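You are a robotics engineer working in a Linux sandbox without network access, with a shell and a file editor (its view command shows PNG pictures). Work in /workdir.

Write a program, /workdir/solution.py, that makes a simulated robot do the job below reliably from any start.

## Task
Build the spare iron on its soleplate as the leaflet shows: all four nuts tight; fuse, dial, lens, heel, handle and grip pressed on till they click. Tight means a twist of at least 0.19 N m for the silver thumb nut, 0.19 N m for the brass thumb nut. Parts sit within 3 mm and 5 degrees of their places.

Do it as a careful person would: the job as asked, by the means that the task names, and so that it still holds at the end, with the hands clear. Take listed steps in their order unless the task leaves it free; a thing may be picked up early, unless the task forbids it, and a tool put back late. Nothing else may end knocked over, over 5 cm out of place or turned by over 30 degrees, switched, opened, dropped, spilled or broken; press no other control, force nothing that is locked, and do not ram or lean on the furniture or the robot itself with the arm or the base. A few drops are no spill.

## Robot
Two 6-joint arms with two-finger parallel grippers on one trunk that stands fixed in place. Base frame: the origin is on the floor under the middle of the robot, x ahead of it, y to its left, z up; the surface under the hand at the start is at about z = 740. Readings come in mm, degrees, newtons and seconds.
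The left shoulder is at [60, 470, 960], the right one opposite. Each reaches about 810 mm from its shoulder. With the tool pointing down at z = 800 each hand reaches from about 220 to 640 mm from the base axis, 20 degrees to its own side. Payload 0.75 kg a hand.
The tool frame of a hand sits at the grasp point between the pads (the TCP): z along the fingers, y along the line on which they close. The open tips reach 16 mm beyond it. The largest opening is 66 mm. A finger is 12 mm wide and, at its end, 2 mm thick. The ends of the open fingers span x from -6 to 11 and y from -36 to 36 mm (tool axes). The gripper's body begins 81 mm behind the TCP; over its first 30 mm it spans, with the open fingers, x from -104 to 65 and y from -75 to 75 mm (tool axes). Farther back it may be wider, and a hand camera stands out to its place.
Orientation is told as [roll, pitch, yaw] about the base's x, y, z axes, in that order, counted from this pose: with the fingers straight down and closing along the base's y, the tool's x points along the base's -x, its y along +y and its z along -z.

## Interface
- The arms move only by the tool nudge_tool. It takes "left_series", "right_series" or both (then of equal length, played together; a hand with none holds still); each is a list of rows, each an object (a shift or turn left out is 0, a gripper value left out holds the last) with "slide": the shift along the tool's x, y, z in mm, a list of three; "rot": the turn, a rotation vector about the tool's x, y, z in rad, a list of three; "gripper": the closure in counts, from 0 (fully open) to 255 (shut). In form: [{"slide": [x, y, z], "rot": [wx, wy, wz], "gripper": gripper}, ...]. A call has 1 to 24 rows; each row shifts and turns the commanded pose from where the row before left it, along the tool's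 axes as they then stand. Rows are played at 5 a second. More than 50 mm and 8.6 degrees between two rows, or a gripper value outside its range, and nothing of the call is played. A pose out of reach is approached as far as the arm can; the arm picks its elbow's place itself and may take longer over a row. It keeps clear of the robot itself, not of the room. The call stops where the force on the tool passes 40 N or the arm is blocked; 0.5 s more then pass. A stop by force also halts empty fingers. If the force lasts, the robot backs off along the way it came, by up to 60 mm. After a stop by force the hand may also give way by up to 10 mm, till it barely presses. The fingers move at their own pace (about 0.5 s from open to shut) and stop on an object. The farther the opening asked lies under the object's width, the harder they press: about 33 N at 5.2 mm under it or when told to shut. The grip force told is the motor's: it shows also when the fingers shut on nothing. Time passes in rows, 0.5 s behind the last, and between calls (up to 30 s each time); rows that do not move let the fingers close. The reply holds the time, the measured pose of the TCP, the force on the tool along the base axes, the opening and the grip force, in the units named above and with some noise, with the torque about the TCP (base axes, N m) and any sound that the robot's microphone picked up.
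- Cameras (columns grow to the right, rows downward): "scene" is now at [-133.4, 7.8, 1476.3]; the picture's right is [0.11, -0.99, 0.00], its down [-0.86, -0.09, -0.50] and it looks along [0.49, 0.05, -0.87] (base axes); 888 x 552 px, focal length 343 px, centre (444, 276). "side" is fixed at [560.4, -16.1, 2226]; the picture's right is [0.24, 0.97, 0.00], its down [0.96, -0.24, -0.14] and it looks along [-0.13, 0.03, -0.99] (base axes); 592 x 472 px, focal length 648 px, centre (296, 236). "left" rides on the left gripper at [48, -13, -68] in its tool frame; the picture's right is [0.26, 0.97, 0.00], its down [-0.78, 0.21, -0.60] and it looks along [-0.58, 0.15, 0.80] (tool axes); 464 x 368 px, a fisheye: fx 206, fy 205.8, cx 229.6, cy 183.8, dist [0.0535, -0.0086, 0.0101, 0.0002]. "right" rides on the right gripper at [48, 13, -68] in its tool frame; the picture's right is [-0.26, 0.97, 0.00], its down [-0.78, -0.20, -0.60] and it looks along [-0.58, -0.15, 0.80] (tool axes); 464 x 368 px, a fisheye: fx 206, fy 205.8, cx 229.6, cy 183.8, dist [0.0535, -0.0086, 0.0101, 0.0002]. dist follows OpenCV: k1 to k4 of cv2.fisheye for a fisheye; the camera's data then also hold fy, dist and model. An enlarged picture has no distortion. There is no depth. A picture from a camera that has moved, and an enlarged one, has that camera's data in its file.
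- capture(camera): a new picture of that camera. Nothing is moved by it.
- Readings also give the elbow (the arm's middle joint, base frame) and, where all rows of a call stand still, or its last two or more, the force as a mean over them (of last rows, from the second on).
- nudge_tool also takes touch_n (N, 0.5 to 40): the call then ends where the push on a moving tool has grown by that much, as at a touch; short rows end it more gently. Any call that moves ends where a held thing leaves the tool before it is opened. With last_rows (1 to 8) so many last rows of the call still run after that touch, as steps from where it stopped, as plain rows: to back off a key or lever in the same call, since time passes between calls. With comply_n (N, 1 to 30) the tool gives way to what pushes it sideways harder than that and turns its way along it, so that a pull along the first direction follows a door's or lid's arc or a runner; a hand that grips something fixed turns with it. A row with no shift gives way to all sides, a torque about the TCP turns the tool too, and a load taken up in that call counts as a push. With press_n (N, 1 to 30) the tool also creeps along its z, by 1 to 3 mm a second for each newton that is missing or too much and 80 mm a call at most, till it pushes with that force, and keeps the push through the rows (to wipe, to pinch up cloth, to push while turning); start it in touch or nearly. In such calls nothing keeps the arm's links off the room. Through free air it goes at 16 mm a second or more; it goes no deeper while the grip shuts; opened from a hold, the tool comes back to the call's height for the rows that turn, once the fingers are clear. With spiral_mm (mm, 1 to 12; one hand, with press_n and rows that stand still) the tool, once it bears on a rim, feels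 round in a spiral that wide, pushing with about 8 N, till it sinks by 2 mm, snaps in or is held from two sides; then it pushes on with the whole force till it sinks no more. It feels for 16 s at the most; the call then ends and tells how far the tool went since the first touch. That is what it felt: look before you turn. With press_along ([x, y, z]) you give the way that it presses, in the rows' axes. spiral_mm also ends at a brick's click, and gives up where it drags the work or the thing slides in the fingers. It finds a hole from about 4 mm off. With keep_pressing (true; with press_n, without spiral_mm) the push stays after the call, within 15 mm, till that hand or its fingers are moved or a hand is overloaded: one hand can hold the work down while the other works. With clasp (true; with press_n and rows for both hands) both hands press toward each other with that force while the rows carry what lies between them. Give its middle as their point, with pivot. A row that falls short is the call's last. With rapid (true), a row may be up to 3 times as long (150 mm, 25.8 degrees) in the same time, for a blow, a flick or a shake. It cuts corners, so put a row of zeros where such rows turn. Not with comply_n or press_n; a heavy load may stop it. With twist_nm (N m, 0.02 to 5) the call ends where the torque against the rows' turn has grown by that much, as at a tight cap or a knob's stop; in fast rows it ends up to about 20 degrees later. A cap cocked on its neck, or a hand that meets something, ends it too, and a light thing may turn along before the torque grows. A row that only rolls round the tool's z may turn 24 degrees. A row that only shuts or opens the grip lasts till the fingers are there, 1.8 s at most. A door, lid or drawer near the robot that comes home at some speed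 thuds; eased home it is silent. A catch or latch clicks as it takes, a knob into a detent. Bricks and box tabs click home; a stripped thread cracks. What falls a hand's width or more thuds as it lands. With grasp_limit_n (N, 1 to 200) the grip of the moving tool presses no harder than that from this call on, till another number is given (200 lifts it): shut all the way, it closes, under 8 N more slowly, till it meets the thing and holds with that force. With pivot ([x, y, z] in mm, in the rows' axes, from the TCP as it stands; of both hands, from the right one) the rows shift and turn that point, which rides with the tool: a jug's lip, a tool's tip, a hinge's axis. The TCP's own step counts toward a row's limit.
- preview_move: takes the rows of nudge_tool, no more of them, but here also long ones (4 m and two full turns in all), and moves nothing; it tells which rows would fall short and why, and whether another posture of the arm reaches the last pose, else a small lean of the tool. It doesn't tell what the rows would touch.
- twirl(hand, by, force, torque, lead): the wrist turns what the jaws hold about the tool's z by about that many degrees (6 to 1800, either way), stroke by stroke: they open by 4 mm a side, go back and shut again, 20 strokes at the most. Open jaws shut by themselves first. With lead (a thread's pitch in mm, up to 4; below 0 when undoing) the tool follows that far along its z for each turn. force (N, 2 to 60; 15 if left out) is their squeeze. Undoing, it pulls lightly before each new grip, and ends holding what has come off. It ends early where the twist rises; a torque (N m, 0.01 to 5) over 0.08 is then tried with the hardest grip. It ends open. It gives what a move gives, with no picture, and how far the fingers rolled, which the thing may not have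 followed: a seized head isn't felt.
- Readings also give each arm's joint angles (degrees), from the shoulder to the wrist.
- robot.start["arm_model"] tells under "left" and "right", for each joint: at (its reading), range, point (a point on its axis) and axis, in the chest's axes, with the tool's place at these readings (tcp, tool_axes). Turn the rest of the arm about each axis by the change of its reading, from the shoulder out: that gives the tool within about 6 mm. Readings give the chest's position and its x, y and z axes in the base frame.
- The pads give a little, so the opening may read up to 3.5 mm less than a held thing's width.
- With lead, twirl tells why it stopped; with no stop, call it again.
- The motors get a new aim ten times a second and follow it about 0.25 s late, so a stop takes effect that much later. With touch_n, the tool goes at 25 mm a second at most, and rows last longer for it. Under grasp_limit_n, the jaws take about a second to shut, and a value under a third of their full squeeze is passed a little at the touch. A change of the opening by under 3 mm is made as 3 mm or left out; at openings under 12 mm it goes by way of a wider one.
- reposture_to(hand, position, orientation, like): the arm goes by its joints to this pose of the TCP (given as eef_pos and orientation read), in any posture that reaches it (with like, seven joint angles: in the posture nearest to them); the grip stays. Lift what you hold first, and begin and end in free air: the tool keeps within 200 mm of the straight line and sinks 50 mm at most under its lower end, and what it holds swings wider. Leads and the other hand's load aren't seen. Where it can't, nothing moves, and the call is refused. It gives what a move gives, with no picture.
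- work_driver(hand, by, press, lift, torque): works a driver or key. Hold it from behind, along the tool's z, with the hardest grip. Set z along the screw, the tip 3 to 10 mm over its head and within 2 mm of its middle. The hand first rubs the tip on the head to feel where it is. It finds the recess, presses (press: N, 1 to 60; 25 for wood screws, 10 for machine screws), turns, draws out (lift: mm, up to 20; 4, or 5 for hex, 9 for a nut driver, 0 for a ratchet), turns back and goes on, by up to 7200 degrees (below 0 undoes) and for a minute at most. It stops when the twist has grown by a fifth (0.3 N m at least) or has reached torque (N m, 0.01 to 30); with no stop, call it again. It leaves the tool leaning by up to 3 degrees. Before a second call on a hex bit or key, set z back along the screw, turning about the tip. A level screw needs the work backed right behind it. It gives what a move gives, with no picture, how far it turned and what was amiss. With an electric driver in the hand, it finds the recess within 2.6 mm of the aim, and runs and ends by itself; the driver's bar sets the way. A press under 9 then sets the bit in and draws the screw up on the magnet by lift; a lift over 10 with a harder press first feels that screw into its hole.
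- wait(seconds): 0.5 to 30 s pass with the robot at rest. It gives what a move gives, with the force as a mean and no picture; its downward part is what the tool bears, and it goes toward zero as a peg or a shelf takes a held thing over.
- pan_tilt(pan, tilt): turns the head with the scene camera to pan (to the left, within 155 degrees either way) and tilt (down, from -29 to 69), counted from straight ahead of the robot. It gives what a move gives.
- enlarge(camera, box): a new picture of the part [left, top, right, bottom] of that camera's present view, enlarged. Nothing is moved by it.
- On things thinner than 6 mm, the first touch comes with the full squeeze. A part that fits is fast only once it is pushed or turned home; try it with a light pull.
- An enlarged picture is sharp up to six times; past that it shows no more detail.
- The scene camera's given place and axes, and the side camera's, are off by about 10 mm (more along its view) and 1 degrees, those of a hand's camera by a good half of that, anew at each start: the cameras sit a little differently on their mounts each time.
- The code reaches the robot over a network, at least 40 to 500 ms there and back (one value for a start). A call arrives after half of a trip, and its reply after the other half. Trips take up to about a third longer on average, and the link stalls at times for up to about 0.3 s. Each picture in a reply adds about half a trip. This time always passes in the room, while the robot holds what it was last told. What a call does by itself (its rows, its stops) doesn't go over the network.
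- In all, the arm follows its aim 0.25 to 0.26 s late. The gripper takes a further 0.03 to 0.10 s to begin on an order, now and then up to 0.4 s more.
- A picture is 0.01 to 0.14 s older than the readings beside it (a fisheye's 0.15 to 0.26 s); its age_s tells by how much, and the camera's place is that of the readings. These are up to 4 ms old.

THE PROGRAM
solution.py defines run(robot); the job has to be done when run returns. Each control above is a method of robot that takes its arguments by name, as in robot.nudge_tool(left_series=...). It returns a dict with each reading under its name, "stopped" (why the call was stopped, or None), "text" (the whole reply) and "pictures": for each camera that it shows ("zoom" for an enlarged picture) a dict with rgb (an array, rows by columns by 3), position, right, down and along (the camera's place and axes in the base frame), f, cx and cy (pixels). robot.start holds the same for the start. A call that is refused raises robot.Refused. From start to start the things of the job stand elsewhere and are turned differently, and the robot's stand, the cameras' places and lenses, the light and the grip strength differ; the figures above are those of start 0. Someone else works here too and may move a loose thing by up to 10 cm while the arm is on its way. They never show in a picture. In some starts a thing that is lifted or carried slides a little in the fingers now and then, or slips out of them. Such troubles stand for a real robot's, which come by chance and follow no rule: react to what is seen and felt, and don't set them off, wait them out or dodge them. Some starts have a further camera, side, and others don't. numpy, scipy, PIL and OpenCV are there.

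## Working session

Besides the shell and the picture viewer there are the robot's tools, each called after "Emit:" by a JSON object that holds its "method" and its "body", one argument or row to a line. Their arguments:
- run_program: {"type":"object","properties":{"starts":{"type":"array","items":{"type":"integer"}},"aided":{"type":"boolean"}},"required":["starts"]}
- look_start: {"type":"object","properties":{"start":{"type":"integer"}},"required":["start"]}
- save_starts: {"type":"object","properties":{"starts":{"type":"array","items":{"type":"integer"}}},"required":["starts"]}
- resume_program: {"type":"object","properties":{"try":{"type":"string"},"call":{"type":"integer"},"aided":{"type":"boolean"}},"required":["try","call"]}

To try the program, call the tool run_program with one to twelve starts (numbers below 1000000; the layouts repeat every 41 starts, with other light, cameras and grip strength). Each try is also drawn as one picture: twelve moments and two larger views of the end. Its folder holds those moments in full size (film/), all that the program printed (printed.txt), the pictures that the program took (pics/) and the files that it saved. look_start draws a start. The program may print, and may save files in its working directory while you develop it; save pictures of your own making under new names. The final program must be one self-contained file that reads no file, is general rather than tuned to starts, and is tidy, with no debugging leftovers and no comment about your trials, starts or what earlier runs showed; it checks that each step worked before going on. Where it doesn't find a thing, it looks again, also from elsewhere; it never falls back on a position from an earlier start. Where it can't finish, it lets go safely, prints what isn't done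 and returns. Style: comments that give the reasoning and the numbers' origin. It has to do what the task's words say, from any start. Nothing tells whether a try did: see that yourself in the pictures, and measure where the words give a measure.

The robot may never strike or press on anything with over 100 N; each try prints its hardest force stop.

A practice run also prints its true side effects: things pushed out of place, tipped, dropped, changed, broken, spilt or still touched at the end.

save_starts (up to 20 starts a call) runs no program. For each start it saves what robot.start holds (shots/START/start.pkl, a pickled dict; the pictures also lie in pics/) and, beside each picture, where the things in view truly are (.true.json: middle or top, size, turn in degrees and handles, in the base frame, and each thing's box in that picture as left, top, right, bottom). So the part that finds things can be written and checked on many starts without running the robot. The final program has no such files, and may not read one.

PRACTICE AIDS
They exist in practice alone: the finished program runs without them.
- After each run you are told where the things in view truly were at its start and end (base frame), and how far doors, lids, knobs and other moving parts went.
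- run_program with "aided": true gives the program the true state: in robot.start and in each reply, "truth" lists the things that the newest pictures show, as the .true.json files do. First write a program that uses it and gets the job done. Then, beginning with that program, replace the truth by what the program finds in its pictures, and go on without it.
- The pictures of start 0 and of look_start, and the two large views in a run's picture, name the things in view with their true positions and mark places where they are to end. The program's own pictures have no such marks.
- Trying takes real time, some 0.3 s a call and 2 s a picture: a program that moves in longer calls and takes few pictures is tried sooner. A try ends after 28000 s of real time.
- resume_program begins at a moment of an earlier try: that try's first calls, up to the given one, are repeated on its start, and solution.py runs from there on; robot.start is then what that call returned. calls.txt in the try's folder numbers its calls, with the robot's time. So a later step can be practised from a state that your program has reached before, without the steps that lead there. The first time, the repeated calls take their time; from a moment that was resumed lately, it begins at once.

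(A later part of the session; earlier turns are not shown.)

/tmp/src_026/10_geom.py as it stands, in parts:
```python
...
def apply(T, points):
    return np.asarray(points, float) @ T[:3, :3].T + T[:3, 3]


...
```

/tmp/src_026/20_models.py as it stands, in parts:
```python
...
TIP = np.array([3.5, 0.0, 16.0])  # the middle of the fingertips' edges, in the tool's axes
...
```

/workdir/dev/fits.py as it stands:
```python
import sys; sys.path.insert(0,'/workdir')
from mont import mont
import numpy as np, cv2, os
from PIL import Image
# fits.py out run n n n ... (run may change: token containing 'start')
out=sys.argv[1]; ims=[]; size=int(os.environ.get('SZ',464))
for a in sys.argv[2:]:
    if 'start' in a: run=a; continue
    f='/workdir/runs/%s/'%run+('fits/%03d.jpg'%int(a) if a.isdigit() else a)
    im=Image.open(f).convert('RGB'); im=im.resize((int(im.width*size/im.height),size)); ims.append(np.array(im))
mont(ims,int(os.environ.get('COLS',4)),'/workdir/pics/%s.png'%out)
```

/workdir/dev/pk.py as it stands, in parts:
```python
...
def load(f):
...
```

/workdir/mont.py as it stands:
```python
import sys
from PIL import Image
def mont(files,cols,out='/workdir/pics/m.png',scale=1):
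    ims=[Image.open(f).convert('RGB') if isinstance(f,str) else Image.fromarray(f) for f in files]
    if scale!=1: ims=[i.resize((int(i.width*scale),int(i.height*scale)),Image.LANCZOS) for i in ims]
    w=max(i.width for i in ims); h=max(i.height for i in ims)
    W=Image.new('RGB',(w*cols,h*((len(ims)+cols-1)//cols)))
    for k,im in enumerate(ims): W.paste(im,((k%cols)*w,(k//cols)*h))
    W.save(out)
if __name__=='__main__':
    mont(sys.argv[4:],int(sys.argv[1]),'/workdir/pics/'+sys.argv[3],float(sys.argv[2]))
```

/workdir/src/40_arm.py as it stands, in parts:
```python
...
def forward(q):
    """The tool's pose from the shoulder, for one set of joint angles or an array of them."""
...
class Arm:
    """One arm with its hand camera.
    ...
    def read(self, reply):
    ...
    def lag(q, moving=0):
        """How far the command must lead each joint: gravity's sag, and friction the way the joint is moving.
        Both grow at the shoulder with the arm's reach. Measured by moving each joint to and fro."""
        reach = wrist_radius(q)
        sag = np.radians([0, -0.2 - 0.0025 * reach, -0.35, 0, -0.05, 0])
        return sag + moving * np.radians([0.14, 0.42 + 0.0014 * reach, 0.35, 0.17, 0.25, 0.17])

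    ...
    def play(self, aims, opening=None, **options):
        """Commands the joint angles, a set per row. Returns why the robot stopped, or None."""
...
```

```bash
cd /workdir; sed -n '/^#1181 /,/^#1188 /p' runs/028_start56/spy.txt | cut -c1-700; grep -A40 "STEP thermostat" runs/028_start56/notes.txt | grep -v -E " (sight|hoist0|draw|neighbour|lookout|width) " | cut -c1-150 | head -24; export OMP_NUM_THREADS=1; SZ=330 COLS=4 python3 dev/fits.py a1 028_start56 133 135 136 137 138 139 140 141
```

```text
#1181 nudge_tool {'left_series': 1}
   clock: 1898.0 | left_force: [4.6, -3.6, 16.9] | left_torque: [0.12, 0.07, -0.02] | left_width: 38.1 | left_finger_force: 31.8 | left_joint angles: [35.3, 53.2, 0.0, 48.2, 8.8, 70.8, -25.5] | right_force: [1.0, 0.0, 0.7] | right_torque: [-0.04, 0.03, -0.03] | right_width: 57.9 | right_finger_force: 0.0 | right_joint angles: [-16.2, -35.6, 0.0, 123.6, 0.3, 91.9, -16.1] | left joints allow a turn about the tool's z of: [150.0, -200.0]
#1182 nudge_tool {'left_series': 1}
   clock: 1899.0 | left_force: [-10.4, 6.2, 16.4] | left_torque: [-0.15, -0.17, 0.02] | left_width: 38.1 | left_finger_force: 31.8 | left_joint angles: [35.3, 53.2, 0.0, 48.5, 8.8, 70.5, -25.5] | right_force: [1.9, -0.6, -0.1] | right_torque: [-0.02, -0.02, -0.02] | right_width: 57.9 | right_finger_force: 0.0 | right_joint angles: [-16.2, -35.6, 0.0, 123.6, 0.3, 91.9, -16.1] | left joints allow a turn about the tool's z of: [150.0, -200.0] | heard: snap
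#1183 nudge_tool {'left_series': 1}
   clock: 1899.9 | left_force: [-15.9, 11.4, -1.5] | left_torque: [-0.11, -0.09, 0.02] | left_width: 38.1 | left_finger_force: 32.1 | left_joint angles: [35.4, 53.1, 0.0, 47.4, 8.7, 71.8, -25.3] | right_force: [1.8, -0.1, 0.8] | right_torque: [-0.06, -0.02, -0.02] | right_width: 57.9 | right_finger_force: 0.1 | right_joint angles: [-16.2, -35.6, 0.0, 123.6, 0.3, 91.9, -16.1] | left joints allow a turn about the tool's z of: [150.0, -200.0]
#1184 nudge_tool {'left_series': 2}
   clock: 1901.1 | left_force: [1.0, -1.2, -0.3] | left_torque: [-0.15, -0.18, 0.02] | left_width: 57.3 | left_finger_force: 0.1 | left_joint angles: [35.4, 53.1, 0.0, 47.0, 8.7, 71.8, -25.3] | right_force: [1.4, -1.3, -0.3] | right_torque: [-0.01, -0.02, 0.02] | right_width: 57.9 | right_finger_force: 0.0 | right_joint angles: [-16.3, -35.6, 0.0, 123.6, 0.3, 91.9, -16.1] | left joints allow a turn about the tool's z of: [150.0, -200.0]
#1185 nudge_tool {'left_series': 5}
   clock: 1902.8 | left_force: [-2.2, 1.5, -6.1] | left_torque: [-0.19, -0.16, -0.01] | left_width: 57.3 | left_finger_force: 0.1 | left_joint angles: [35.3, 51.7, 0.0, 41.4, 8.4, 79.1, -24.5] | right_force: [2.5, -0.1, -0.4] | right_torque: [-0.04, -0.04, -0.03] | right_width: 57.9 | right_finger_force: 0.0 | right_joint angles: [-16.3, -35.7, 0.0, 123.6, 0.3, 91.9, -16.1] | left joints allow a turn about the tool's z of: [150.0, -200.0]
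#1186 nudge_tool {'left_series': 1}
   clock: 1903.9 | left_force: [11.4, -7.7, 1.6] | left_torque: [0.16, 0.06, -0.05] | left_width: 57.3 | left_finger_force: 0.0 | left_joint angles: [35.3, 51.7, 0.0, 41.4, 8.5, 78.9, -24.5] | right_force: [1.2, -1.6, 0.0] | right_torque: [-0.04, -0.02, -0.02] | right_width: 57.9 | right_finger_force: 0.0 | right_joint angles: [-16.3, -35.7, 0.0, 123.6, 0.3, 91.9, -16.1] | left joints allow a turn about the tool's z of: [150.0, -200.0]
#1187 enlarge {'camera': 'left', 'box': [164, 47, 293, 176]}
#1188 capture {'camera': 'left'}
#397 t684 l STEP thermostat 
#397 t684 l route thermostat 0.7 0 38 False
#402 t695 l examine thermostat [40] sup 0.01 n449 step [-0.3  0.3 -0.2] [ 0.3 -0.4 -3.1]
#402 t695 l trial thermostat [41] sup 0.18 n266 step [ 1.   0.7 -0.1] [ 2.8 -0.7  0.8]
#406 t702 l examine thermostat [42] sup 0.02 n517 step [ 1.  -0.7  0.6] [ 0.3  0.1 -1. ]
#406 t702 l trial thermostat [43] sup 0.08 n277 step [-0.7  1.   0.2] [-0.8 -3.9 -1.4]
#411 t711 l examine thermostat [44] sup 0.01 n507 step [ 0.3 -0.2  0.1] [-0.1  1.7  2.1]
#411 t711 l trial thermostat [45] sup 0.06 n285 step [-0.2 -0.3  0. ] [-0.1  1.1  3. ]
#415 t717 l examine thermostat [46] sup 0.01 n471 step [-0.1 -2.6  1.1] [-2.7  1.2  0.2]
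#415 t717 l trial thermostat [47] sup 0.12 n243 step [ 1.1 -0.3  0. ] [ 2.  -1.3  0.3]
#419 t723 l examine thermostat [48] sup 0.02 n487 step [-0.7 -2.3  0.7] [-2.4 -0.3 -1.3]
#419 t723 l trial thermostat [49] sup 0.05 n291 step [-0.3 -1.7 -0. ] [4.9 1.1 0.2]
#419 t723 l TROUBLE thermostat the thermostat is not where it was
#433 t0 - search s002 thermostat 0.67/0.98 at [-246.  234.   21.] up [-0.  0.  1.]
#433 t0 - survey  [] [] [1.5 0.8] [1.3 0.8]
#433 t0 - route thermostat 3.4 0 34 False
#438 t747 l examine thermostat [50] sup 0.65 n449 step [-0.3 -0.2 -0.8] [-0.9 -0.3 -0.1]
#448 t758 l grasp thermostat -1.2 [ 0.3 -2.  -1.2] 40.4 [-12.2  66.5  45.7  16.   31.  150.5]
#450 t761 l hoist  0.0 [-1.3 -0.8 -4.1] 576.8 697.3 None
#451 t761 l hold thermostat [51] sup 0.67 n291 step [-0.2  3.9  0. ] [ 0.  -0.  -0.7]
#455 t767 l hold thermostat [52] sup 0.71 n582 step [ 0.   0.  -0.2] [0.1 0.1 0.2]
#455 t767 l guide thermostat [53] sup 0.54 n230 step [-0.4 -0.1  0.1] [-0.  -0.   0.4]
#470 t783 l entry thermostat 1.9 5.6 [-0.5  0.7  1.9] 0.2
#472 t785 l seat thermostat 2.1 0.2 [-0.1  1.3  2.1]
```

```bash
cd /workdir; sed -n '/^#1281 /,/^#1294 /p' runs/028_start56/spy.txt | cut -c1-900; grep -n -E "dial|thermostat" src/25_parts.py src/55_grasps.py
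```

```text
#1281 nudge_tool {'left_series': 1}
   clock: 2029.2 | left_force: [-13.5, 7.9, 1.6] | left_torque: [-0.04, -0.29, 0.03] | left_width: 61.1 | left_finger_force: 0.2 | left_joint angles: [34.1, 51.7, 0.0, 52.3, 11.0, 69.4, 137.5] | right_force: [0.4, -0.1, 0.1] | right_torque: [0.02, 0.04, 0.02] | right_width: 57.9 | right_finger_force: 0.2 | right_joint angles: [-16.3, -36.0, 0.0, 123.6, 0.3, 91.9, -16.2] | left joints allow a turn about the tool's z of: [310.0, -30.0]
#1282 nudge_tool {'left_series': 2}
   clock: 2030.8 | left_force: [4.2, -2.5, 0.4] | left_torque: [0.11, 0.27, -0.04] | left_width: 38.4 | left_finger_force: 32.0 | left_joint angles: [34.1, 51.6, 0.0, 51.9, 11.1, 69.8, 137.5] | right_force: [-0.8, -0.6, 0.5] | right_torque: [0.01, 0.03, -0.01] | right_width: 57.9 | right_finger_force: 0.2 | right_joint angles: [-16.3, -36.0, 0.0, 123.6, 0.3, 91.9, -16.2] | left joints allow a turn about the tool's z of: [310.0, -30.0] | stopped in row 2 (left hand): the held thing left the tool; the commanded pose is now the measured one
#1283 reposture_to {'hand': 'left', 'position': [530.5628959461462, 107.69158029162185, 853.1627753276798], 'orientation': [2.4026064721372324, 13.459794369072979, 106.72450605186542], 'like': [34.1, 51.6, 0.0, 51.9, 11.1, 69.8, 137.5]}
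   clock: 2031.8 | left_force: [-11.1, 7.7, -3.3] | left_torque: [-0.16, -0.23, 0.01] | left_width: 38.4 | left_finger_force: 31.9 | left_joint angles: [34.1, 51.6, 0.0, 51.9, 11.1, 70.0, 137.5] | right_force: [-0.8, -0.2, 0.3] | right_torque: [-0.02, 0.0, -0.03] | right_width: 57.9 | right_finger_force: 0.1 | right_joint angles: [-16.3, -36.0, 0.0, 123.6, 0.3, 91.9, -16.2]
#1284 nudge_tool {'left_series': 5}
   clock: 2033.6 | left_force: [8.2, -7.7, -18.8] | left_torque: [-0.22, -0.5, 0.09] | left_width: 38.4 | left_finger_force: 32.0 | left_joint angles: [34.0, 51.2, 0.0, 49.3, 10.6, 75.2, 138.1] | right_force: [-0.1, -0.6, 0.2] | right_torque: [-0.01, -0.01, 0.0] | right_width: 57.9 | right_finger_force: 0.0 | right_joint angles: [-16.3, -36.0, 0.0, 123.6, 0.3, 91.9, -16.2] | left joints allow a turn about the tool's z of: [310.0, -30.0]
#1285 nudge_tool {'left_series': 17}
   clock: 2034.8 | left_force: [-9.7, 5.3, -9.0] | left_torque: [0.31, 0.11, -0.03] | left_width: 38.4 | left_finger_force: 32.0 | left_joint angles: [33.9, 49.9, 0.0, 51.6, 10.4, 75.0, 136.2] | right_force: [0.0, -0.3, -0.5] | right_torque: [0.04, 0.03, 0.03] | right_width: 57.9 | right_finger_force: 0.0 | right_joint angles: [-16.3, -36.0, 0.0, 123.6, 0.3, 91.9, -16.2] | left joints allow a turn about the tool's z of: [310.0, -30.0] | stops so far: 1, the hardest at 40 N | stopped in row 3 (left hand): the force on the tool passed its limit at 40 N (the readings are from after the stop); the commanded pose is now the measured one
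#1286 reposture_to {'hand': 'left', 'position': [521.0364335477205, 117.89552023039931, 869.3750503521526], 'orientation': [3.861085943622838, 10.810123268306038, 104.87505113879787], 'like': [33.9, 49.9, 0.0, 51.6, 10.4, 75.0, 136.2]}
   clock: 2035.8 | left_force: [-4.8, 0.9, -7.8] | left_torque: [-0.07, -0.2, 0.13] | left_width: 38.1 | left_finger_force: 31.6 | left_joint angles: [34.0, 50.2, 0.0, 51.3, 10.4, 74.9, 136.4] | right_force: [0.9, -0.6, 0.0] | right_torque: [-0.01, -0.01, -0.01] | right_width: 57.9 | right_finger_force: 0.0 | right_joint angles: [-16.3, -36.0, 0.0, 123.6, 0.3, 91.9, -16.2] | stops so far: 1, the hardest at 40 N
#1287 nudge_tool {'left_series': 17}
   clock: 2037.7 | left_force: [-9.3, 0.2, -7.5] | left_torque: [0.4, -0.18, 0.19] | left_width: 38.1 | left_finger_force: 31.0 | left_joint angles: [26.4, 39.3, 0.0, 63.4, 9.0, 77.6, 111.7] | right_force: [-1.3, -0.5, -0.7] | right_torque: [-0.03, -0.04, -0.06] | right_width: 57.9 | right_finger_force: 0.0 | right_joint angles: [-16.3, -36.0, 0.0, 123.6, 0.3, 91.9, -16.2] | left joints allow a turn about the tool's z of: [280.0, -60.0] | heard: pop | stops so far: 2, the hardest at 40 N | stopped in row 6 (left hand): the force on the tool passed its limit at 40 N (the readings are from after the stop); the commanded pose is now the measured one
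#1288 reposture_to {'hand': 'left', 'position': [522.5272003444138, 206.50316038556116, 906.883315480778], 'orientation': [1.9241932571597067, 8.676503094843616, 87.35158135244727], 'like': [26.4, 39.3, 0.0, 63.4, 9.0, 77.6, 111.7]}
   clock: 2038.6 | left_force: [-1.5, -1.4, -7.1] | left_torque: [0.03, -0.11, 0.17] | left_width: 37.8 | left_finger_force: 31.3 | left_joint angles: [26.6, 39.5, 0.0, 63.1, 9.2, 77.5, 111.9] | right_force: [-0.3, -0.2, -0.3] | right_torque: [-0.03, 0.0, 0.03] | right_width: 57.9 | right_finger_force: 0.1 | right_joint angles: [-16.3, -36.0, 0.0, 123.6, 0.3, 91.9, -16.2] | stops so far: 2, the hardest at 40 N
#1289 nudge_tool {'left_series': 15}
   clock: 2040.2 | left_force: [-15.3, 3.1, -10.0] | left_torque: [0.16, 0.19, 0.01] | left_width: 37.8 | left_finger_force: 30.2 | left_joint angles: [22.6, 36.5, 0.0, 70.8, 8.7, 79.2, 97.5] | right_force: [0.1, 1.1, 0.6] | right_torque: [-0.01, -0.02, 0.0] | right_width: 57.9 | right_finger_force: 0.0 | right_joint angles: [-16.3, -36.0, 0.0, 123.6, 0.3, 91.9, -16.2] | left joints allow a turn about the tool's z of: [270.0, -70.0] | stops so far: 3, the hardest at 40 N | stopped in row 4 (left hand): the force on the tool passed its limit at 40 N (the readings are from after the stop); the commanded pose is now the measured one
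#1290 reposture_to {'hand': 'left', 'position': [505.3850851512726, 252.5535901640023, 894.4785332111179], 'orientation': [5.830641904140276, 7.6245964224169755, 77.26440116015907], 'like': [22.6, 36.5, 0.0, 70.8, 8.7, 79.2, 97.5]}
   clock: 2041.2 | left_force: [2.9, -3.5, -7.0] | left_torque: [0.09, 0.22, 0.02] | left_width: 37.8 | left_finger_force: 29.9 | left_joint angles: [22.9, 36.7, 0.0, 70.7, 8.6, 79.0, 97.5] | right_force: [-0.1, 0.9, -0.1] | right_torque: [-0.02, 0.04, -0.01] | right_width: 57.9 | right_finger_force: 0.1 | right_joint angles: [-16.3, -36.0, 0.0, 123.6, 0.3, 91.9, -16.2] | stops so far: 3, the hardest at 40 N
#1291 nudge_tool {'left_series': 13}
   clock: 2042.7 | left_force: [-16.3, -0.7, -6.6] | left_torque: [0.18, 0.12, -0.1] | left_width: 37.8 | left_finger_force: 29.4 | left_joint angles: [22.1, 34.0, 0.0, 76.1, 9.6, 80.6, 87.7] | right_force: [-0.2, -0.3, 0.3] | right_torque: [0.02, -0.01, -0.01] | right_width: 57.9 | right_finger_force: 0.1 | right_joint angles: [-16.3, -36.0, 0.0, 123.6, 0.3, 91.9, -16.2] | left joints allow a turn about the tool's z of: [260.0, -80.0] | stops so far: 4, the hardest at 40 N | stopped in row 4 (left hand): the force on the tool passed its limit at 40 N (the readings are from after the stop); the commanded pose is now the measured one
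#1292 reposture_to {'hand': 'left', 'position': [479.76728675688037, 264.35786355925114, 891.9271819618186], 'orientation': [8.828388230691564, 9.427327079791887, 68.701696726855], 'like': [22.1, 34.0, 0.0, 76.1, 9.6, 80.6, 87.7]}
   clock: 2043.6 | left_force: [2.7, -3.0, -8.1] | left_torque: [0.09, 0.01, -0.06] | left_width: 37.8 | left_finger_force: 29.3 | left_joint angles: [22.4, 34.2, 0.0, 75.9, 9.7, 80.6, 87.8] | right_force: [0.8, -0.9, -0.3] | right_torque: [0.02, 0.02, -0.01] | right_width: 57.9 | right_finger_force: 0.0 | right_joint angles: [-16.3, -36.0, 0.0, 123.6, 0.3, 91.9, -16.2] | stops so far: 4, the hardest at 40 N
#1293 nudge_tool {'left_series': 12}
   clock: 2045.2 | left_force: [-9.6, 3.0, -0.1] | left_torque: [0.11, 0.03, -0.1] | left_width: 18.6 | left_finger_force: 0.1 | left_joint angles: [19.0, 30.2, 0.0, 82.2, 9.8, 82.5, 74.2] | right_force: [-1.4, -2.1, -0.9] | right_torque: [0.03, 0.06, 0.01] | right_width: 57.9 | right_finger_force: 0.1 | right_joint angles: [-16.2, -36.0, 0.0, 123.6, 0.3, 91.9, -16.1] | left joints allow a turn about the tool's z of: [250.0, -100.0] | stops so far: 5, the hardest at 40 N | stopped in row 4 (left hand): the force on the tool passed its limit at 40 N (the readings are from after the stop); the commanded pose is now the measured one
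#1294 reposture_to {'hand': 'left', 'position': [458.51691905861946, 297.1937446315685, 896.1008493294834], 'orientation': [10.398396814122293, 12.423039743221024, 58.81451898972243], 'like': [19.0, 30.2, 0.0, 82.2, 9.8, 82.5, 74.2]}
src/25_parts.py:40:    "thermostat": (box(-12.8, 12.8, -15.9, 15.9, 0, 15.8).painted(BLUE) + prism(circle(5.4, n=12), 15.8, 18).painted(SILVER)
src/25_parts.py:55:    "dial": (lathe([(19.7, 0), (19.7, 12)], n=32) + rims(2, 12, (10.8, 0)) + rims(3.4, 0, (0, 0), facing=-1)
src/25_parts.py:66:         "dial": [(shift(x, y, 12), 1.1) for x, y in ((0, -10.8), (-9.4, 0), (-12.2, 0), (-2.9, 10.8), (0, 10.8), (2.9, 10.8))]}
src/55_grasps.py:101:    # The thermostat's lowest 5.6 mm go into its pocket.
src/55_grasps.py:102:    Kind("thermostat", pinches((0, 0, 11.5), 31.8, 7, slack=2.0) + pinches((0, 0, 11.5), 25.6, 7, 90, slack=2.0), 2,
src/55_grasps.py:117:    Kind("dial", [grasp for heading in range(0, 180, 15) for grasp in pinches((0, 0, 6), 39.4, 1.5, heading)],
```

View /workdir/pics/a1.png

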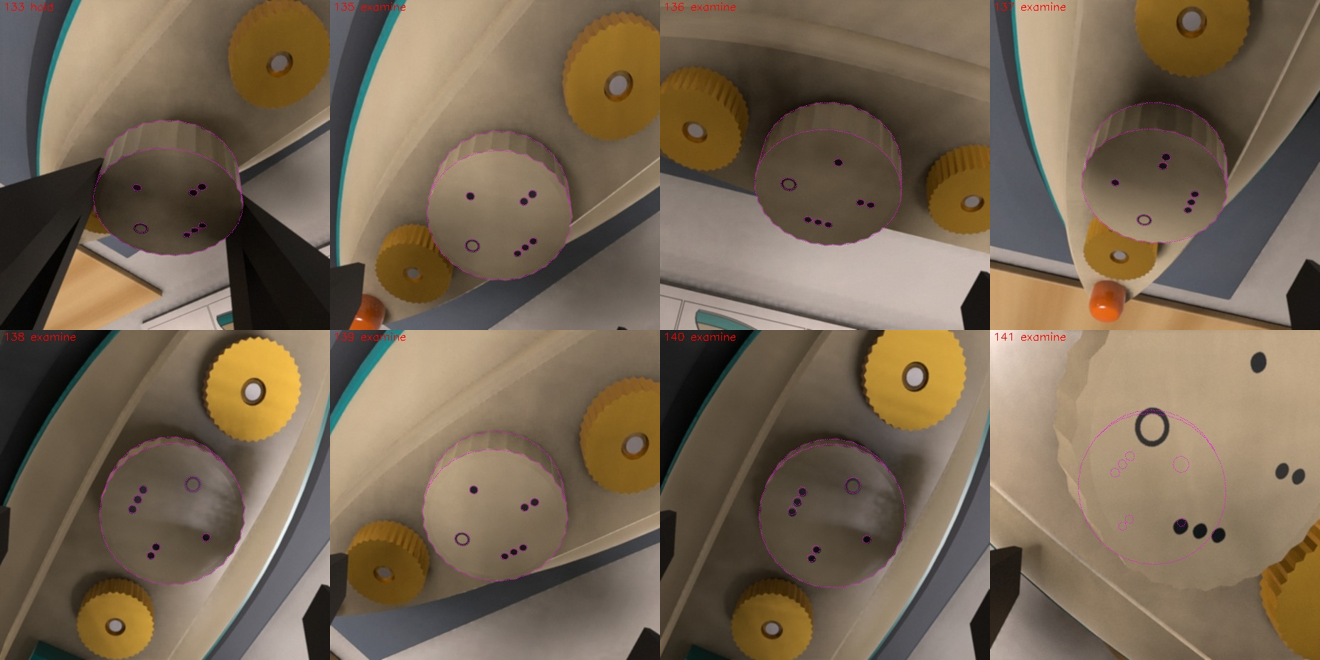

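```bash
cd /workdir; grep -A60 "STEP thermostat" runs/028_start56/notes.txt | sed -n '/seat thermostat/,/STEP/p' | cut -c1-150; grep -h "check thermostat\|seat thermostat" runs/028_*/notes.txt | cut -d' ' -f4- | paste - - ; grep -h "check dial\|seat dial" runs/028_*/notes.txt | cut -d' ' -f4- | tr '\n' ';'; python3 - <<'EOF'
import pickle
for n in (54,55,56,57,58,60,64,70,100,128,133,135,136,138,139,140):
    try: d=pickle.load(open('/workdir/runs/028_start56/pk/%03d.pkl'%n,'rb'))
    except: continue
    print(n,d['tag'],d['name_'],[(x['name'][:9],x['centre'],x['tilt']) for x in d['truth'] if x['name'] in('blue thermostat','heat dial','black pressure plate')])
EOF
```

```text
#472 t785 l seat thermostat 2.1 0.2 [-0.1  1.3  2.1]
#478 t790 l sight  0.7 678 [ 0.4 -0.3  0.2] [0.  0.  0.1] 0.6
#478 t790 l examine thermostat [54] sup 0.72 n505 step [ 0.2 -0.7 -1.5] [-0.7  0.2 -0.2]
#478 t790 l check thermostat 0.5 0.6 0.5 None
#478 t790 l STEP spacer 
seat thermostat 0.2 0.0 [ 0.7 -0.2  0.2]	check thermostat 0.3 1.2 1.0 None
seat thermostat 0.8 0.6 [ 0.2 -1.4  0.8]	check thermostat 1.3 0.8 0.3 None
seat thermostat 0.2 0.5 [-0.  -0.4  0.2]	check thermostat 0.7 0.9 0.5 None
seat thermostat 0.3 0.0 [-0.7 -0.3  0.3]	check thermostat 1.1 0.0 0.6 None
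seat thermostat 3.0 2.1 [0.5 1.7 3. ]	check thermostat 0.9 -0.1 1.0 None
seat thermostat 0.3 0.0 [0.6 1.6 0.3]	check thermostat 1.0 2.6 1.3 None
check thermostat 0.3 1.7 2.2 None	seat thermostat 0.7 0.7 [ 0.3 -0.   0.7]
check thermostat 1.0 0.6 2.1 None	seat thermostat 2.1 0.2 [-0.1  1.3  2.1]
check thermostat 0.5 0.6 0.5 None	seat thermostat 2.9 1.6 [0.  1.8 2.9]
check thermostat 1.2 2.2 1.6 None	check thermostat 1.2 1.0 3.1 None
seat thermostat 3.8 3.1 [0.7 0.9 3.8]	check thermostat 0.8 1.7 2.2 None
seat thermostat 4.2 4.0 [0.2 0.6 4.2]	check thermostat 0.5 1.9 1.8 None
seat thermostat 0.5 0.0 [-0.6  1.7  0.5]	check thermostat 0.6 5.2 0.6 None
check thermostat 1.7 1.1 1.3 None	
seat dial 1.8 0.0 [-0.7  0.3  1.8];check dial 1.4 0.5 0.1 True;seat dial 0.9 0.0 [0.4 0.6 0.9];check dial 2.0 0.4 0.1 True;seat dial 0.8 0.0 [-1.4  0.8  0.8];check dial 0.8 -0.4 0.8 True;seat dial 1.8 0.0 [-0.8  0.9  1.8];check dial 1.8 0.8 0.6 True;seat dial 1.0 0.0 [-1.9 -0.2  1. ];check dial 1.2 -0.0 0.5 True;seat dial 1.2 0.0 [-1.4  1.4  1.2];check dial 1.0 -0.6 0.5 True;seat dial 1.7 0.0 [0.7 0.1 1.7];check dial 2.3 6.9 0.1 True;check dial 2.7 7.0 0.4 True;check dial 2.7 6.4 0.5 True;seat dial 1.5 0.0 [-0.9  0.6  1.5];check dial 1.0 0.8 0.5 True;seat dial 2.5 0.0 [-1.3  1.8  2.5];check dial 0.6 -0.1 0.9 True;seat dial 1.1 0.0 [-1.3  0.5  1.1];check dial 0.5 0.4 0.6 True;seat dial 0.7 0.0 [-0.4  0.7  0.7];check dial 0.3 0.2 0.3 True;54 examine thermostat [('black pre', [529.0, 90.0, 781.0], 0), ('blue ther', [529.0, 101.0, 802.0], 0), ('heat dial', [529.0, -340.0, 754.0], 0)]
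55 examine spacer [('black pre', [529.0, 90.0, 781.0], 0), ('blue ther', [529.0, 101.0, 802.0], 0), ('heat dial', [529.0, -340.0, 754.0], 0)]
56 hold spacer [('black pre', [529.0, 90.0, 781.0], 0), ('blue ther', [529.0, 101.0, 802.0], 0), ('heat dial', [529.0, -340.0, 754.0], 0)]
57 hold spacer [('black pre', [529.0, 90.0, 781.0], 0), ('blue ther', [529.0, 101.0, 802.0], 0), ('heat dial', [529.0, -340.0, 754.0], 0)]
60 examine spacer [('black pre', [529.0, 90.0, 781.0], 0), ('blue ther', [529.0, 101.0, 802.0], 0), ('heat dial', [529.0, -340.0, 754.0], 0)]
64 examine spacer [('black pre', [529.0, 90.0, 781.0], 0), ('blue ther', [529.0, 101.0, 802.0], 0), ('heat dial', [529.0, -340.0, 754.0], 0)]
100 examine brass nut [('black pre', [530.0, 90.0, 781.0], 0), ('blue ther', [531.0, 101.0, 802.0], 0), ('heat dial', [529.0, -340.0, 754.0], 0)]
128 examine dial [('black pre', [529.0, 88.0, 781.0], 0), ('blue ther', [529.0, 99.0, 802.0], 0), ('heat dial', [528.0, -339.0, 754.0], 0)]
133 hold dial [('black pre', [529.0, 88.0, 781.0], 0), ('blue ther', [529.0, 99.0, 802.0], 0), ('heat dial', [530.0, 99.0, 844.0], 0)]
135 examine dial [('black pre', [529.0, 88.0, 781.0], 0), ('blue ther', [532.0, 97.0, 808.0], 0), ('heat dial', [532.0, 97.0, 827.0], 0)]
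136 examine dial [('black pre', [529.0, 88.0, 781.0], 0), ('blue ther', [532.0, 97.0, 808.0], 0), ('heat dial', [532.0, 97.0, 827.0], 0)]
138 examine dial [('black pre', [529.0, 88.0, 781.0], 0), ('blue ther', [532.0, 97.0, 808.0], 0), ('heat dial', [532.0, 97.0, 827.0], 0)]
139 examine dial [('black pre', [528.0, 90.0, 781.0], 0), ('blue ther', [529.0, 101.0, 802.0], 0), ('heat dial', [529.0, 101.0, 821.0], 0)]
140 examine dial [('black pre', [528.0, 90.0, 781.0], 0), ('blue ther', [529.0, 102.0, 802.0], 0), ('heat dial', [529.0, 102.0, 821.0], 0)]
```

```bash
cd /workdir; cat > dev/rlx.py <<'EOF'
exec(open('/workdir/dev/dv.py').read())
import glob,re,sys
for d in sorted(sum((glob.glob('/workdir/runs/%s_start*'%r) for r in sys.argv[1:]),[])):
    P={int(l.split()[0]):np.array(l.split(),float) for l in open(d+'/play.txt')}
    cur=None; out=[]
    for l in open(d+'/notes.txt'):
        w=l.split()
        if len(w)>4 and w[3]=='STEP': cur=w[4]
        if len(w)>4 and w[3]=='push' and w[-1]=='True':
            n=int(w[0][1:])
            if not all(n+k in P for k in(0,1,2)) or P[n+1][2]!=1: continue
            q=[P[n+k][9:15] for k in(0,1,2)]; tip=[apply(forward(x),TIP) for x in q]
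            rad_=[np.hypot(*t[:2]) for t in tip]
            out.append('%s%s r%.0f dz%.1f/%.1f dr%.1f/%.1f'%(cur[:2],w[4],rad_[0],tip[1][2]-tip[0][2],tip[2][2]-tip[0][2],rad_[1]-rad_[0],rad_[2]-rad_[0]))
            if d.endswith('28_start56') and cur=='dial':
                for k in range(-4,3): print(n+k,np.degrees(P[n+k][3:9]).round(2),np.degrees(P[n+k][9:15]).round(2),P[n+k][15:21].round(1))
    print(d.split('/')[-1],'; '.join(out))
EOF
OMP_NUM_THREADS=1 python3 dev/rlx.py 026 028
```

```text
026_start11 fu36 r645 dz0.7/1.2 dr0.2/0.0; le20 r555 dz0.1/0.3 dr0.1/0.2; di44 r596 dz1.0/3.5 dr-0.2/0.3; ha36 r598 dz0.5/1.4 dr0.2/-0.0; gr44 r605 dz0.3/0.7 dr-0.1/-0.1
026_start19 fu36 r613 dz-0.3/-3.5 dr-0.8/-3.6; le28 r543 dz-0.0/-0.0 dr0.2/0.2; di36 r591 dz1.3/3.2 dr1.3/2.3; ha52 r593 dz1.2/4.4 dr1.1/3.1
026_start2 
026_start21 
026_start24 fu44 r618 dz1.3/1.9 dr0.4/1.2; di28 r663 dz0.2/-1.9 dr-0.4/-1.5
026_start30 fu28 r518 dz0.4/0.3 dr-0.1/0.5; le52 r644 dz0.0/0.4 dr0.0/0.4; di28 r705 dz-0.0/-0.3 dr-0.2/-1.4; ha36 r559 dz0.2/1.1 dr-0.2/-0.1; gr44 r549 dz0.1/0.1 dr0.1/0.7
026_start33 fu28 r616 dz0.1/0.2 dr0.0/0.3; le36 r618 dz-0.3/0.2 dr0.3/0.7; di36 r661 dz0.1/-0.6 dr0.3/-0.4; ha52 r666 dz-0.5/-0.7 dr0.7/0.4
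026_start35 
026_start37 fu36 r612 dz0.1/0.4 dr-0.2/-0.0
026_start5 fu36 r552 dz0.2/0.4 dr0.6/0.8; le28 r607 dz0.2/0.8 dr0.1/0.5; di44 r661 dz1.2/0.9 dr-0.3/-1.3; ha44 r669 dz1.2/0.3 dr-1.2/-1.4; gr52 r586 dz0.1/0.4 dr0.2/0.5
026_start7 fu36 r488 dz0.3/0.4 dr-0.0/0.1; le20 r692 dz1.2/2.6 dr0.3/0.5; di28 r751 dz5.0/11.4 dr2.0/4.0; ha44 r528 dz0.3/-0.4 dr-0.2/-0.2; gr44 r520 dz0.4/0.5 dr0.0/0.2
026_start9 fu28 r614 dz0.4/-0.1 dr0.1/0.0
028_start42 fu28 r513 dz0.0/0.2 dr-0.1/0.2; le36 r652 dz0.1/1.4 dr0.2/0.8; di28 r712 dz3.0/4.1 dr0.0/0.3; ha52 r713 dz0.4/6.5 dr-0.6/1.2
028_start45 fu28 r535 dz-0.1/-0.0 dr0.0/1.3; di36 r576 dz0.1/-0.0 dr-0.0/-0.3; ha36 r574 dz-0.3/-0.3 dr-0.1/-0.1; gr44 r568 dz0.0/-0.1 dr0.2/0.6
028_start47 fu28 r521 dz0.0/-0.7 dr-0.1/-0.0
028_start49 di36 r591 dz-0.3/-0.1 dr0.1/0.2; ha28 r593 dz-0.0/0.1 dr-0.0/0.0; gr44 r599 dz-0.5/-0.8 dr-0.3/-0.2
028_start51 fu36 r616 dz0.4/0.3 dr-0.3/-0.5; le12 r617 dz0.2/-4.7 dr-0.3/-2.4; di36 r664 dz0.1/0.1 dr0.2/0.2; ha52 r671 dz0.2/0.2 dr-0.1/0.2
028_start53 fu28 r543 dz0.0/0.2 dr-0.0/0.0; le28 r618 dz4.1/7.8 dr1.0/2.7; di28 r675 dz0.3/-1.7 dr-0.2/-0.8; ha44 r676 dz0.7/0.9 dr-0.7/-0.6; gr44 r586 dz-0.3/1.7 dr-0.3/0.9
028_start55 di36 r665 dz0.0/0.4 dr0.1/0.1; ha44 r669 dz0.1/-0.3 dr-0.0/-0.3
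1178 [-35.21  52.94  48.49  -8.83  70.3   25.32] [-35.31  53.14  48.18  -8.94  71.02  25.38] [ 0.7  1.   1.   0.1 -1.  -0. ]
1179 [-35.32  52.92  48.56  -8.64  70.6   25.23] [-35.32  53.05  48.38  -8.91  70.79  25.48] [-0.   0.5  0.5  0.5 -0.5 -0.5]
1180 [-35.33  53.44  48.86  -8.57  70.47  25.25] [-35.36  53.12  48.33  -8.81  70.73  25.41] [-0.   0.5  0.5  0.5 -0.5 -0.5]
1181 [-35.31  53.97  49.17  -8.5   70.3   25.26] [-35.32  53.18  48.28  -8.82  70.72  25.45] [ 0.2  0.5  0.5  0.5 -0.5 -0.5]
1182 [-35.37  54.51  49.48  -8.42  70.13  25.28] [-35.34  53.08  48.61  -8.83  70.49  25.47] [-0.2  0.5  0.5  0.5 -0.5 -0.5]
1183 [-35.34  51.46  48.26  -8.83  70.44  25.47] [-35.41  53.04  47.4   -8.71  71.8   25.18] [-0.2  0.5  0.5  0.5 -0.5 -0.5]
1184 [-35.41  51.42  47.05  -8.71  71.75  25.18] [-35.39  53.02  47.07  -8.7   71.72  25.27] [-0.2  0.5  0.5  0.5 -0.5 -0.5]
028_start56 fu36 r554 dz0.3/-0.0 dr-0.2/-0.7; le28 r685 dz0.1/0.8 dr-0.0/0.1; di36 r597 dz6.5/8.6 dr0.8/2.7
028_start57 fu20 r545 dz1.2/1.9 dr-0.2/0.1; le28 r615 dz0.1/0.2 dr-0.1/-0.1; di44 r672 dz4.0/6.1 dr0.6/1.3; ha44 r675 dz0.0/0.3 dr-0.1/0.0; gr44 r584 dz-0.1/-0.8 dr0.1/0.2
028_start58 fu44 r523 dz2.0/7.9 dr0.1/3.5; di36 r708 dz-0.0/2.4 dr0.5/1.6; ha36 r553 dz0.4/0.5 dr-0.2/-0.2; gr36 r558 dz0.3/0.9 dr-0.1/-0.1
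028_start59 fu28 r583 dz0.1/-0.1 dr0.5/0.1; le28 r648 dz0.0/0.9 dr0.1/0.3; di44 r700 dz0.2/0.4 dr-0.1/0.1; ha36 r709 dz0.1/-1.0 dr-0.5/-1.0
028_start61 fu36 r581 dz0.4/1.8 dr0.0/0.5; di44 r703 dz0.2/-0.2 dr0.1/0.1; ha44 r624 dz0.5/0.7 dr-0.3/-1.1
```

```bash
cd /workdir; cat > dev/rlx2.py <<'EOF'
exec(open('/workdir/dev/dv.py').read())
import glob,re,sys
for d in sorted(sum((glob.glob('/workdir/runs/%s_start*'%r) for r in sys.argv[1:]),[])):
    P={int(l.split()[0]):np.array(l.split(),float) for l in open(d+'/play.txt')}
    cur=None; out=[]
    for l in open(d+'/notes.txt'):
        w=l.split()
        if len(w)>4 and w[3]=='STEP': cur=w[4]
        if len(w)>4 and w[3]=='push' and w[-1]=='True':
            n=int(w[0][1:])
            if not all(n+k in P for k in(0,1,2)) or P[n+1][2]!=1: continue
            z0=apply(forward(P[n][9:15]),TIP)[2]
            dz=apply(forward(P[n+2][9:15]),TIP)[2]-z0
            if dz<4 and not cur=='dial': continue
            s=[]
            for k in range(-7,6):
                if n+k in P:
                    a,q=P[n+k][3:9],P[n+k][9:15]
                    s.append('%s%.1f/%.1f'%('*'*(k==0),apply(forward(a-Arm.lag(a)),TIP)[2]-z0,apply(forward(q),TIP)[2]-z0))
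                else: s.append('-')
            print(d.split('/')[-1][4:],cur,w[4],' '.join(s))
EOF
OMP_NUM_THREADS=1 python3 dev/rlx2.py 028; grep -c -i "gave way\|gives way\|commanded pose is" runs/028_start56/spy.txt; grep -h -o "| [a-z][^|:]*\(command\|lead\|ahead\)[^|]*" runs/028_start*/spy.txt | sed 's/[0-9.]\+/N/g' | sort | uniq -c | sort -rn | head
```

```text
start42 dial 28 21.3/11.9 -7.8/4.4 -15.3/1.9 -17.7/2.0 -19.2/1.8 -25.6/1.1 -37.5/1.0 *-48.8/0.0 0.0/3.0 3.0/4.1 66.5/42.9 - -
start42 handle 52 13.8/2.8 13.2/3.1 -22.9/1.8 -35.2/1.4 -46.2/1.2 -56.9/1.0 -67.6/0.8 *-78.0/0.0 0.0/0.4 0.5/6.5 68.7/47.5 - -
start45 dial 36 -11.3/3.0 -13.5/2.0 -13.6/2.0 -15.2/1.8 -15.6/1.5 -22.2/1.1 -27.0/1.4 *-34.7/0.0 0.0/0.1 0.1/-0.0 59.5/43.6 - -
start49 dial 36 -5.0/5.0 -12.0/1.8 -10.7/1.5 -12.2/1.2 -17.0/1.1 -23.7/1.1 -30.3/0.8 *-37.1/0.0 0.1/-0.3 -0.2/-0.1 59.5/44.5 44.6/47.2 -
start51 dial 36 -10.4/4.4 -14.1/1.4 -13.2/1.3 -18.6/1.3 -22.0/1.0 -31.4/0.9 -40.6/1.0 *-49.5/0.0 0.0/0.1 0.1/0.1 61.4/41.5 - -
start53 lens 28 -6.4/3.9 -9.6/3.5 -15.6/0.8 -11.7/1.1 -13.2/1.1 -16.9/1.0 -25.3/0.9 *-33.9/0.0 0.1/4.1 4.2/7.8 68.3/50.5 - -
start53 dial 28 -8.8/4.6 -10.5/2.3 -12.2/1.7 -11.9/2.2 -18.1/1.4 -22.8/1.0 -32.8/0.9 *-42.4/0.0 0.0/0.3 0.4/-1.7 59.8/39.0 39.0/36.6 -
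start55 dial 36 -11.6/2.6 -15.8/1.2 0.1/1.0 -18.0/1.1 -22.3/0.9 -31.7/0.7 -40.9/0.6 *-50.0/0.0 0.0/0.0 0.0/0.4 61.6/39.8 - -
start56 dial 36 -7.0/6.9 -7.8/1.9 -14.9/1.6 -16.6/1.6 -17.0/1.5 -23.9/1.1 -31.1/0.7 *-38.2/0.0 0.0/6.5 6.6/8.6 68.4/51.9 52.0/52.1 -
start57 dial 44 14.1/2.0 -16.8/1.5 -14.9/1.5 -22.3/1.3 -31.8/1.2 -41.2/1.2 -50.4/1.0 *-59.6/0.0 0.0/4.0 4.0/6.1 67.8/47.1 - -
start58 fuse 44 -6.8/2.8 -11.2/2.6 -13.2/2.3 -13.1/2.4 -18.3/2.2 -23.7/2.0 -29.2/1.5 *-35.0/0.0 0.0/2.0 2.1/7.9 66.4/52.2 - -
start58 dial 36 -11.5/4.4 -15.3/1.2 7.6/1.9 -11.3/2.6 -24.3/0.9 -37.0/0.8 -48.0/0.8 *-58.8/0.0 0.0/-0.0 0.0/2.4 64.8/41.7 - -
start59 dial 44 -12.4/1.3 12.9/1.1 11.7/1.3 -24.6/0.8 -35.6/0.8 -46.0/0.7 -56.4/0.8 *-66.5/0.0 0.0/0.2 0.2/0.4 62.8/41.7 - -
start61 dial 44 -13.7/1.3 -14.1/1.4 -18.9/1.2 -25.1/1.0 -35.9/0.9 -46.6/0.9 -54.7/0.8 *-67.3/0.0 0.0/0.2 0.3/-0.2 62.2/52.7 52.8/51.3 -
20
```

```bash
cd /workdir; export OMP_NUM_THREADS=1; head -12 runs/028_start47/notes.txt | cut -c1-300; grep -n "search\|survey" runs/028_start47/notes.txt | cut -c1-200 | head; SZ=260 COLS=5 python3 dev/fits.py a2 028_start47 125 126 128 129 130 132 134 136 138 140; ls runs/028_start47/pk | grep s0 | tr '\n' ' '; python3 - <<'EOF'
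import pickle,numpy as np
np.set_printoptions(suppress=True,precision=1)
d=pickle.load(open('/workdir/runs/028_start47/pk/125.pkl','rb'))
print([(n,T[:3,3]) for n,T,f in d['parts'] if not f], d['prior'])
for x in d['truth']:
    if 'lens' in x['name'] or 'dial' in x['name']: print(x['name'],x['centre'],x['tilt'],(d['base']@(*x['centre'],1)))
EOF
```

```text
#12 t0 - survey  [] [] [0.1 0. ] [-0.1 -0. ]
#14 t22 l mount left 0.5 1.0 [-3.3 -1.9 -0.8]
#15 t22 l sight  0.7 430 [-2.9  6.9 -4.5] [-0.6  0.6  1. ] 0.7
#17 t27 l sight  0.7 427 [ 8.7 -1.1  3.8] [ 1.1 -1.4 -0.7] 3.0
#19 t31 l sight  0.7 417 [4.4 0.9 3.4] [ 0.  -0.6  0.1] 3.8
#21 t34 l sight  0.8 419 [0.8 0.5 1.7] [ 0.3 -0.  -0.1] 2.7
#21 t34 l calibrated left 4 [2.3 1.5 0.3]
#24 t41 r mount right 0.6 1.0 [10.   3.5 -8.4]
#25 t41 r sight  0.7 424 [0.3 8.7 2. ] [-1.5  0.6 -1.8] 0.8
#27 t48 r sight  0.7 436 [0.2 0.3 0.1] [ 0.3 -0.1  0.1] 0.5
#29 t51 r sight  0.8 401 [ 3.2  2.  -2.9] [-0.3 -0.8 -0.4] 2.0
#32 t59 r sight  0.8 425 [0.3 0.3 0.7] [-0.1  0.1 -0.5] 3.3
1:#12 t0 - survey  [] [] [0.1 0. ] [-0.1 -0. ]
183:#440 t0 - search s002 thermostat 0.63/0.90 at [-431.  -15.   29.] up [-0.  0.  1.]
184:#440 t0 - survey  [] [] [ 0.2 -0.1] [ 0.2 -0.1]
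301:#715 t0 - search s003 hood 0.62/0.66 at [263. -56.  27.] up [-0. -0.  1.]
302:#715 t0 - survey  [] [] [-0.  -0.2] [-0.4 -0.1]
421:#1045 t0 - search s004 handle 0.71/0.61 at [ 252. -158.   37.] up [ 0. -0.  1.] dial 0.76/0.51 at [426. -50.  15.] up [-0.   0.1  1. ] lens 0.38/0.46 at [456. 108.  14.] up [-0.9  0.  -0.5]
422:#1045 t0 - survey  ['lens', 'handle', 'dial'] [] [1.5 1.1] [ 8.  -0.7]
432:#1085 t0 - search s005 lens 0.40/0.28 at [458. 112.  14.] up [-0.9  0.  -0.5]
433:#1085 t0 - survey  ['lens'] [] [1.5 1.1] [10.5 -4.3]
499:#1217 t0 - search s006 
s002.pkl s003.pkl s004.pkl s005.pkl s006.pkl s007.pkl s008.pkl s009.pkl s010.pkl s011.pkl s012.pkl s013.pkl s014.pkl s015.pkl s016.pkl s017.pkl s018.pkl s019.pkl s020.pkl s021.pkl s022.pkl s023.pkl s024.pkl s025.pkl s026.pkl s027.pkl s028.pkl s029.pkl [('grip', array([-341.9, -155.3,   17.5])), ('handle', array([ 283.9, -159.5,   10.9])), ('dial', array([429.5, -49.4,   8.9])), ('lens', array([463.5, 112.4,  17.3]))] [[  0.5   0.   -0.9 463.5]
 [ -0.   -1.   -0.  112.4]
 [ -0.9   0.   -0.5  17.3]
 [  0.    0.    0.    1. ]]
heat dial [420.0, -333.0, 765.0] 2 [422.9 -56.   25.    1. ]
orange lamp lens [406.0, -375.0, 746.0] 1 [464.8 -70.3   6.    1. ]
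```

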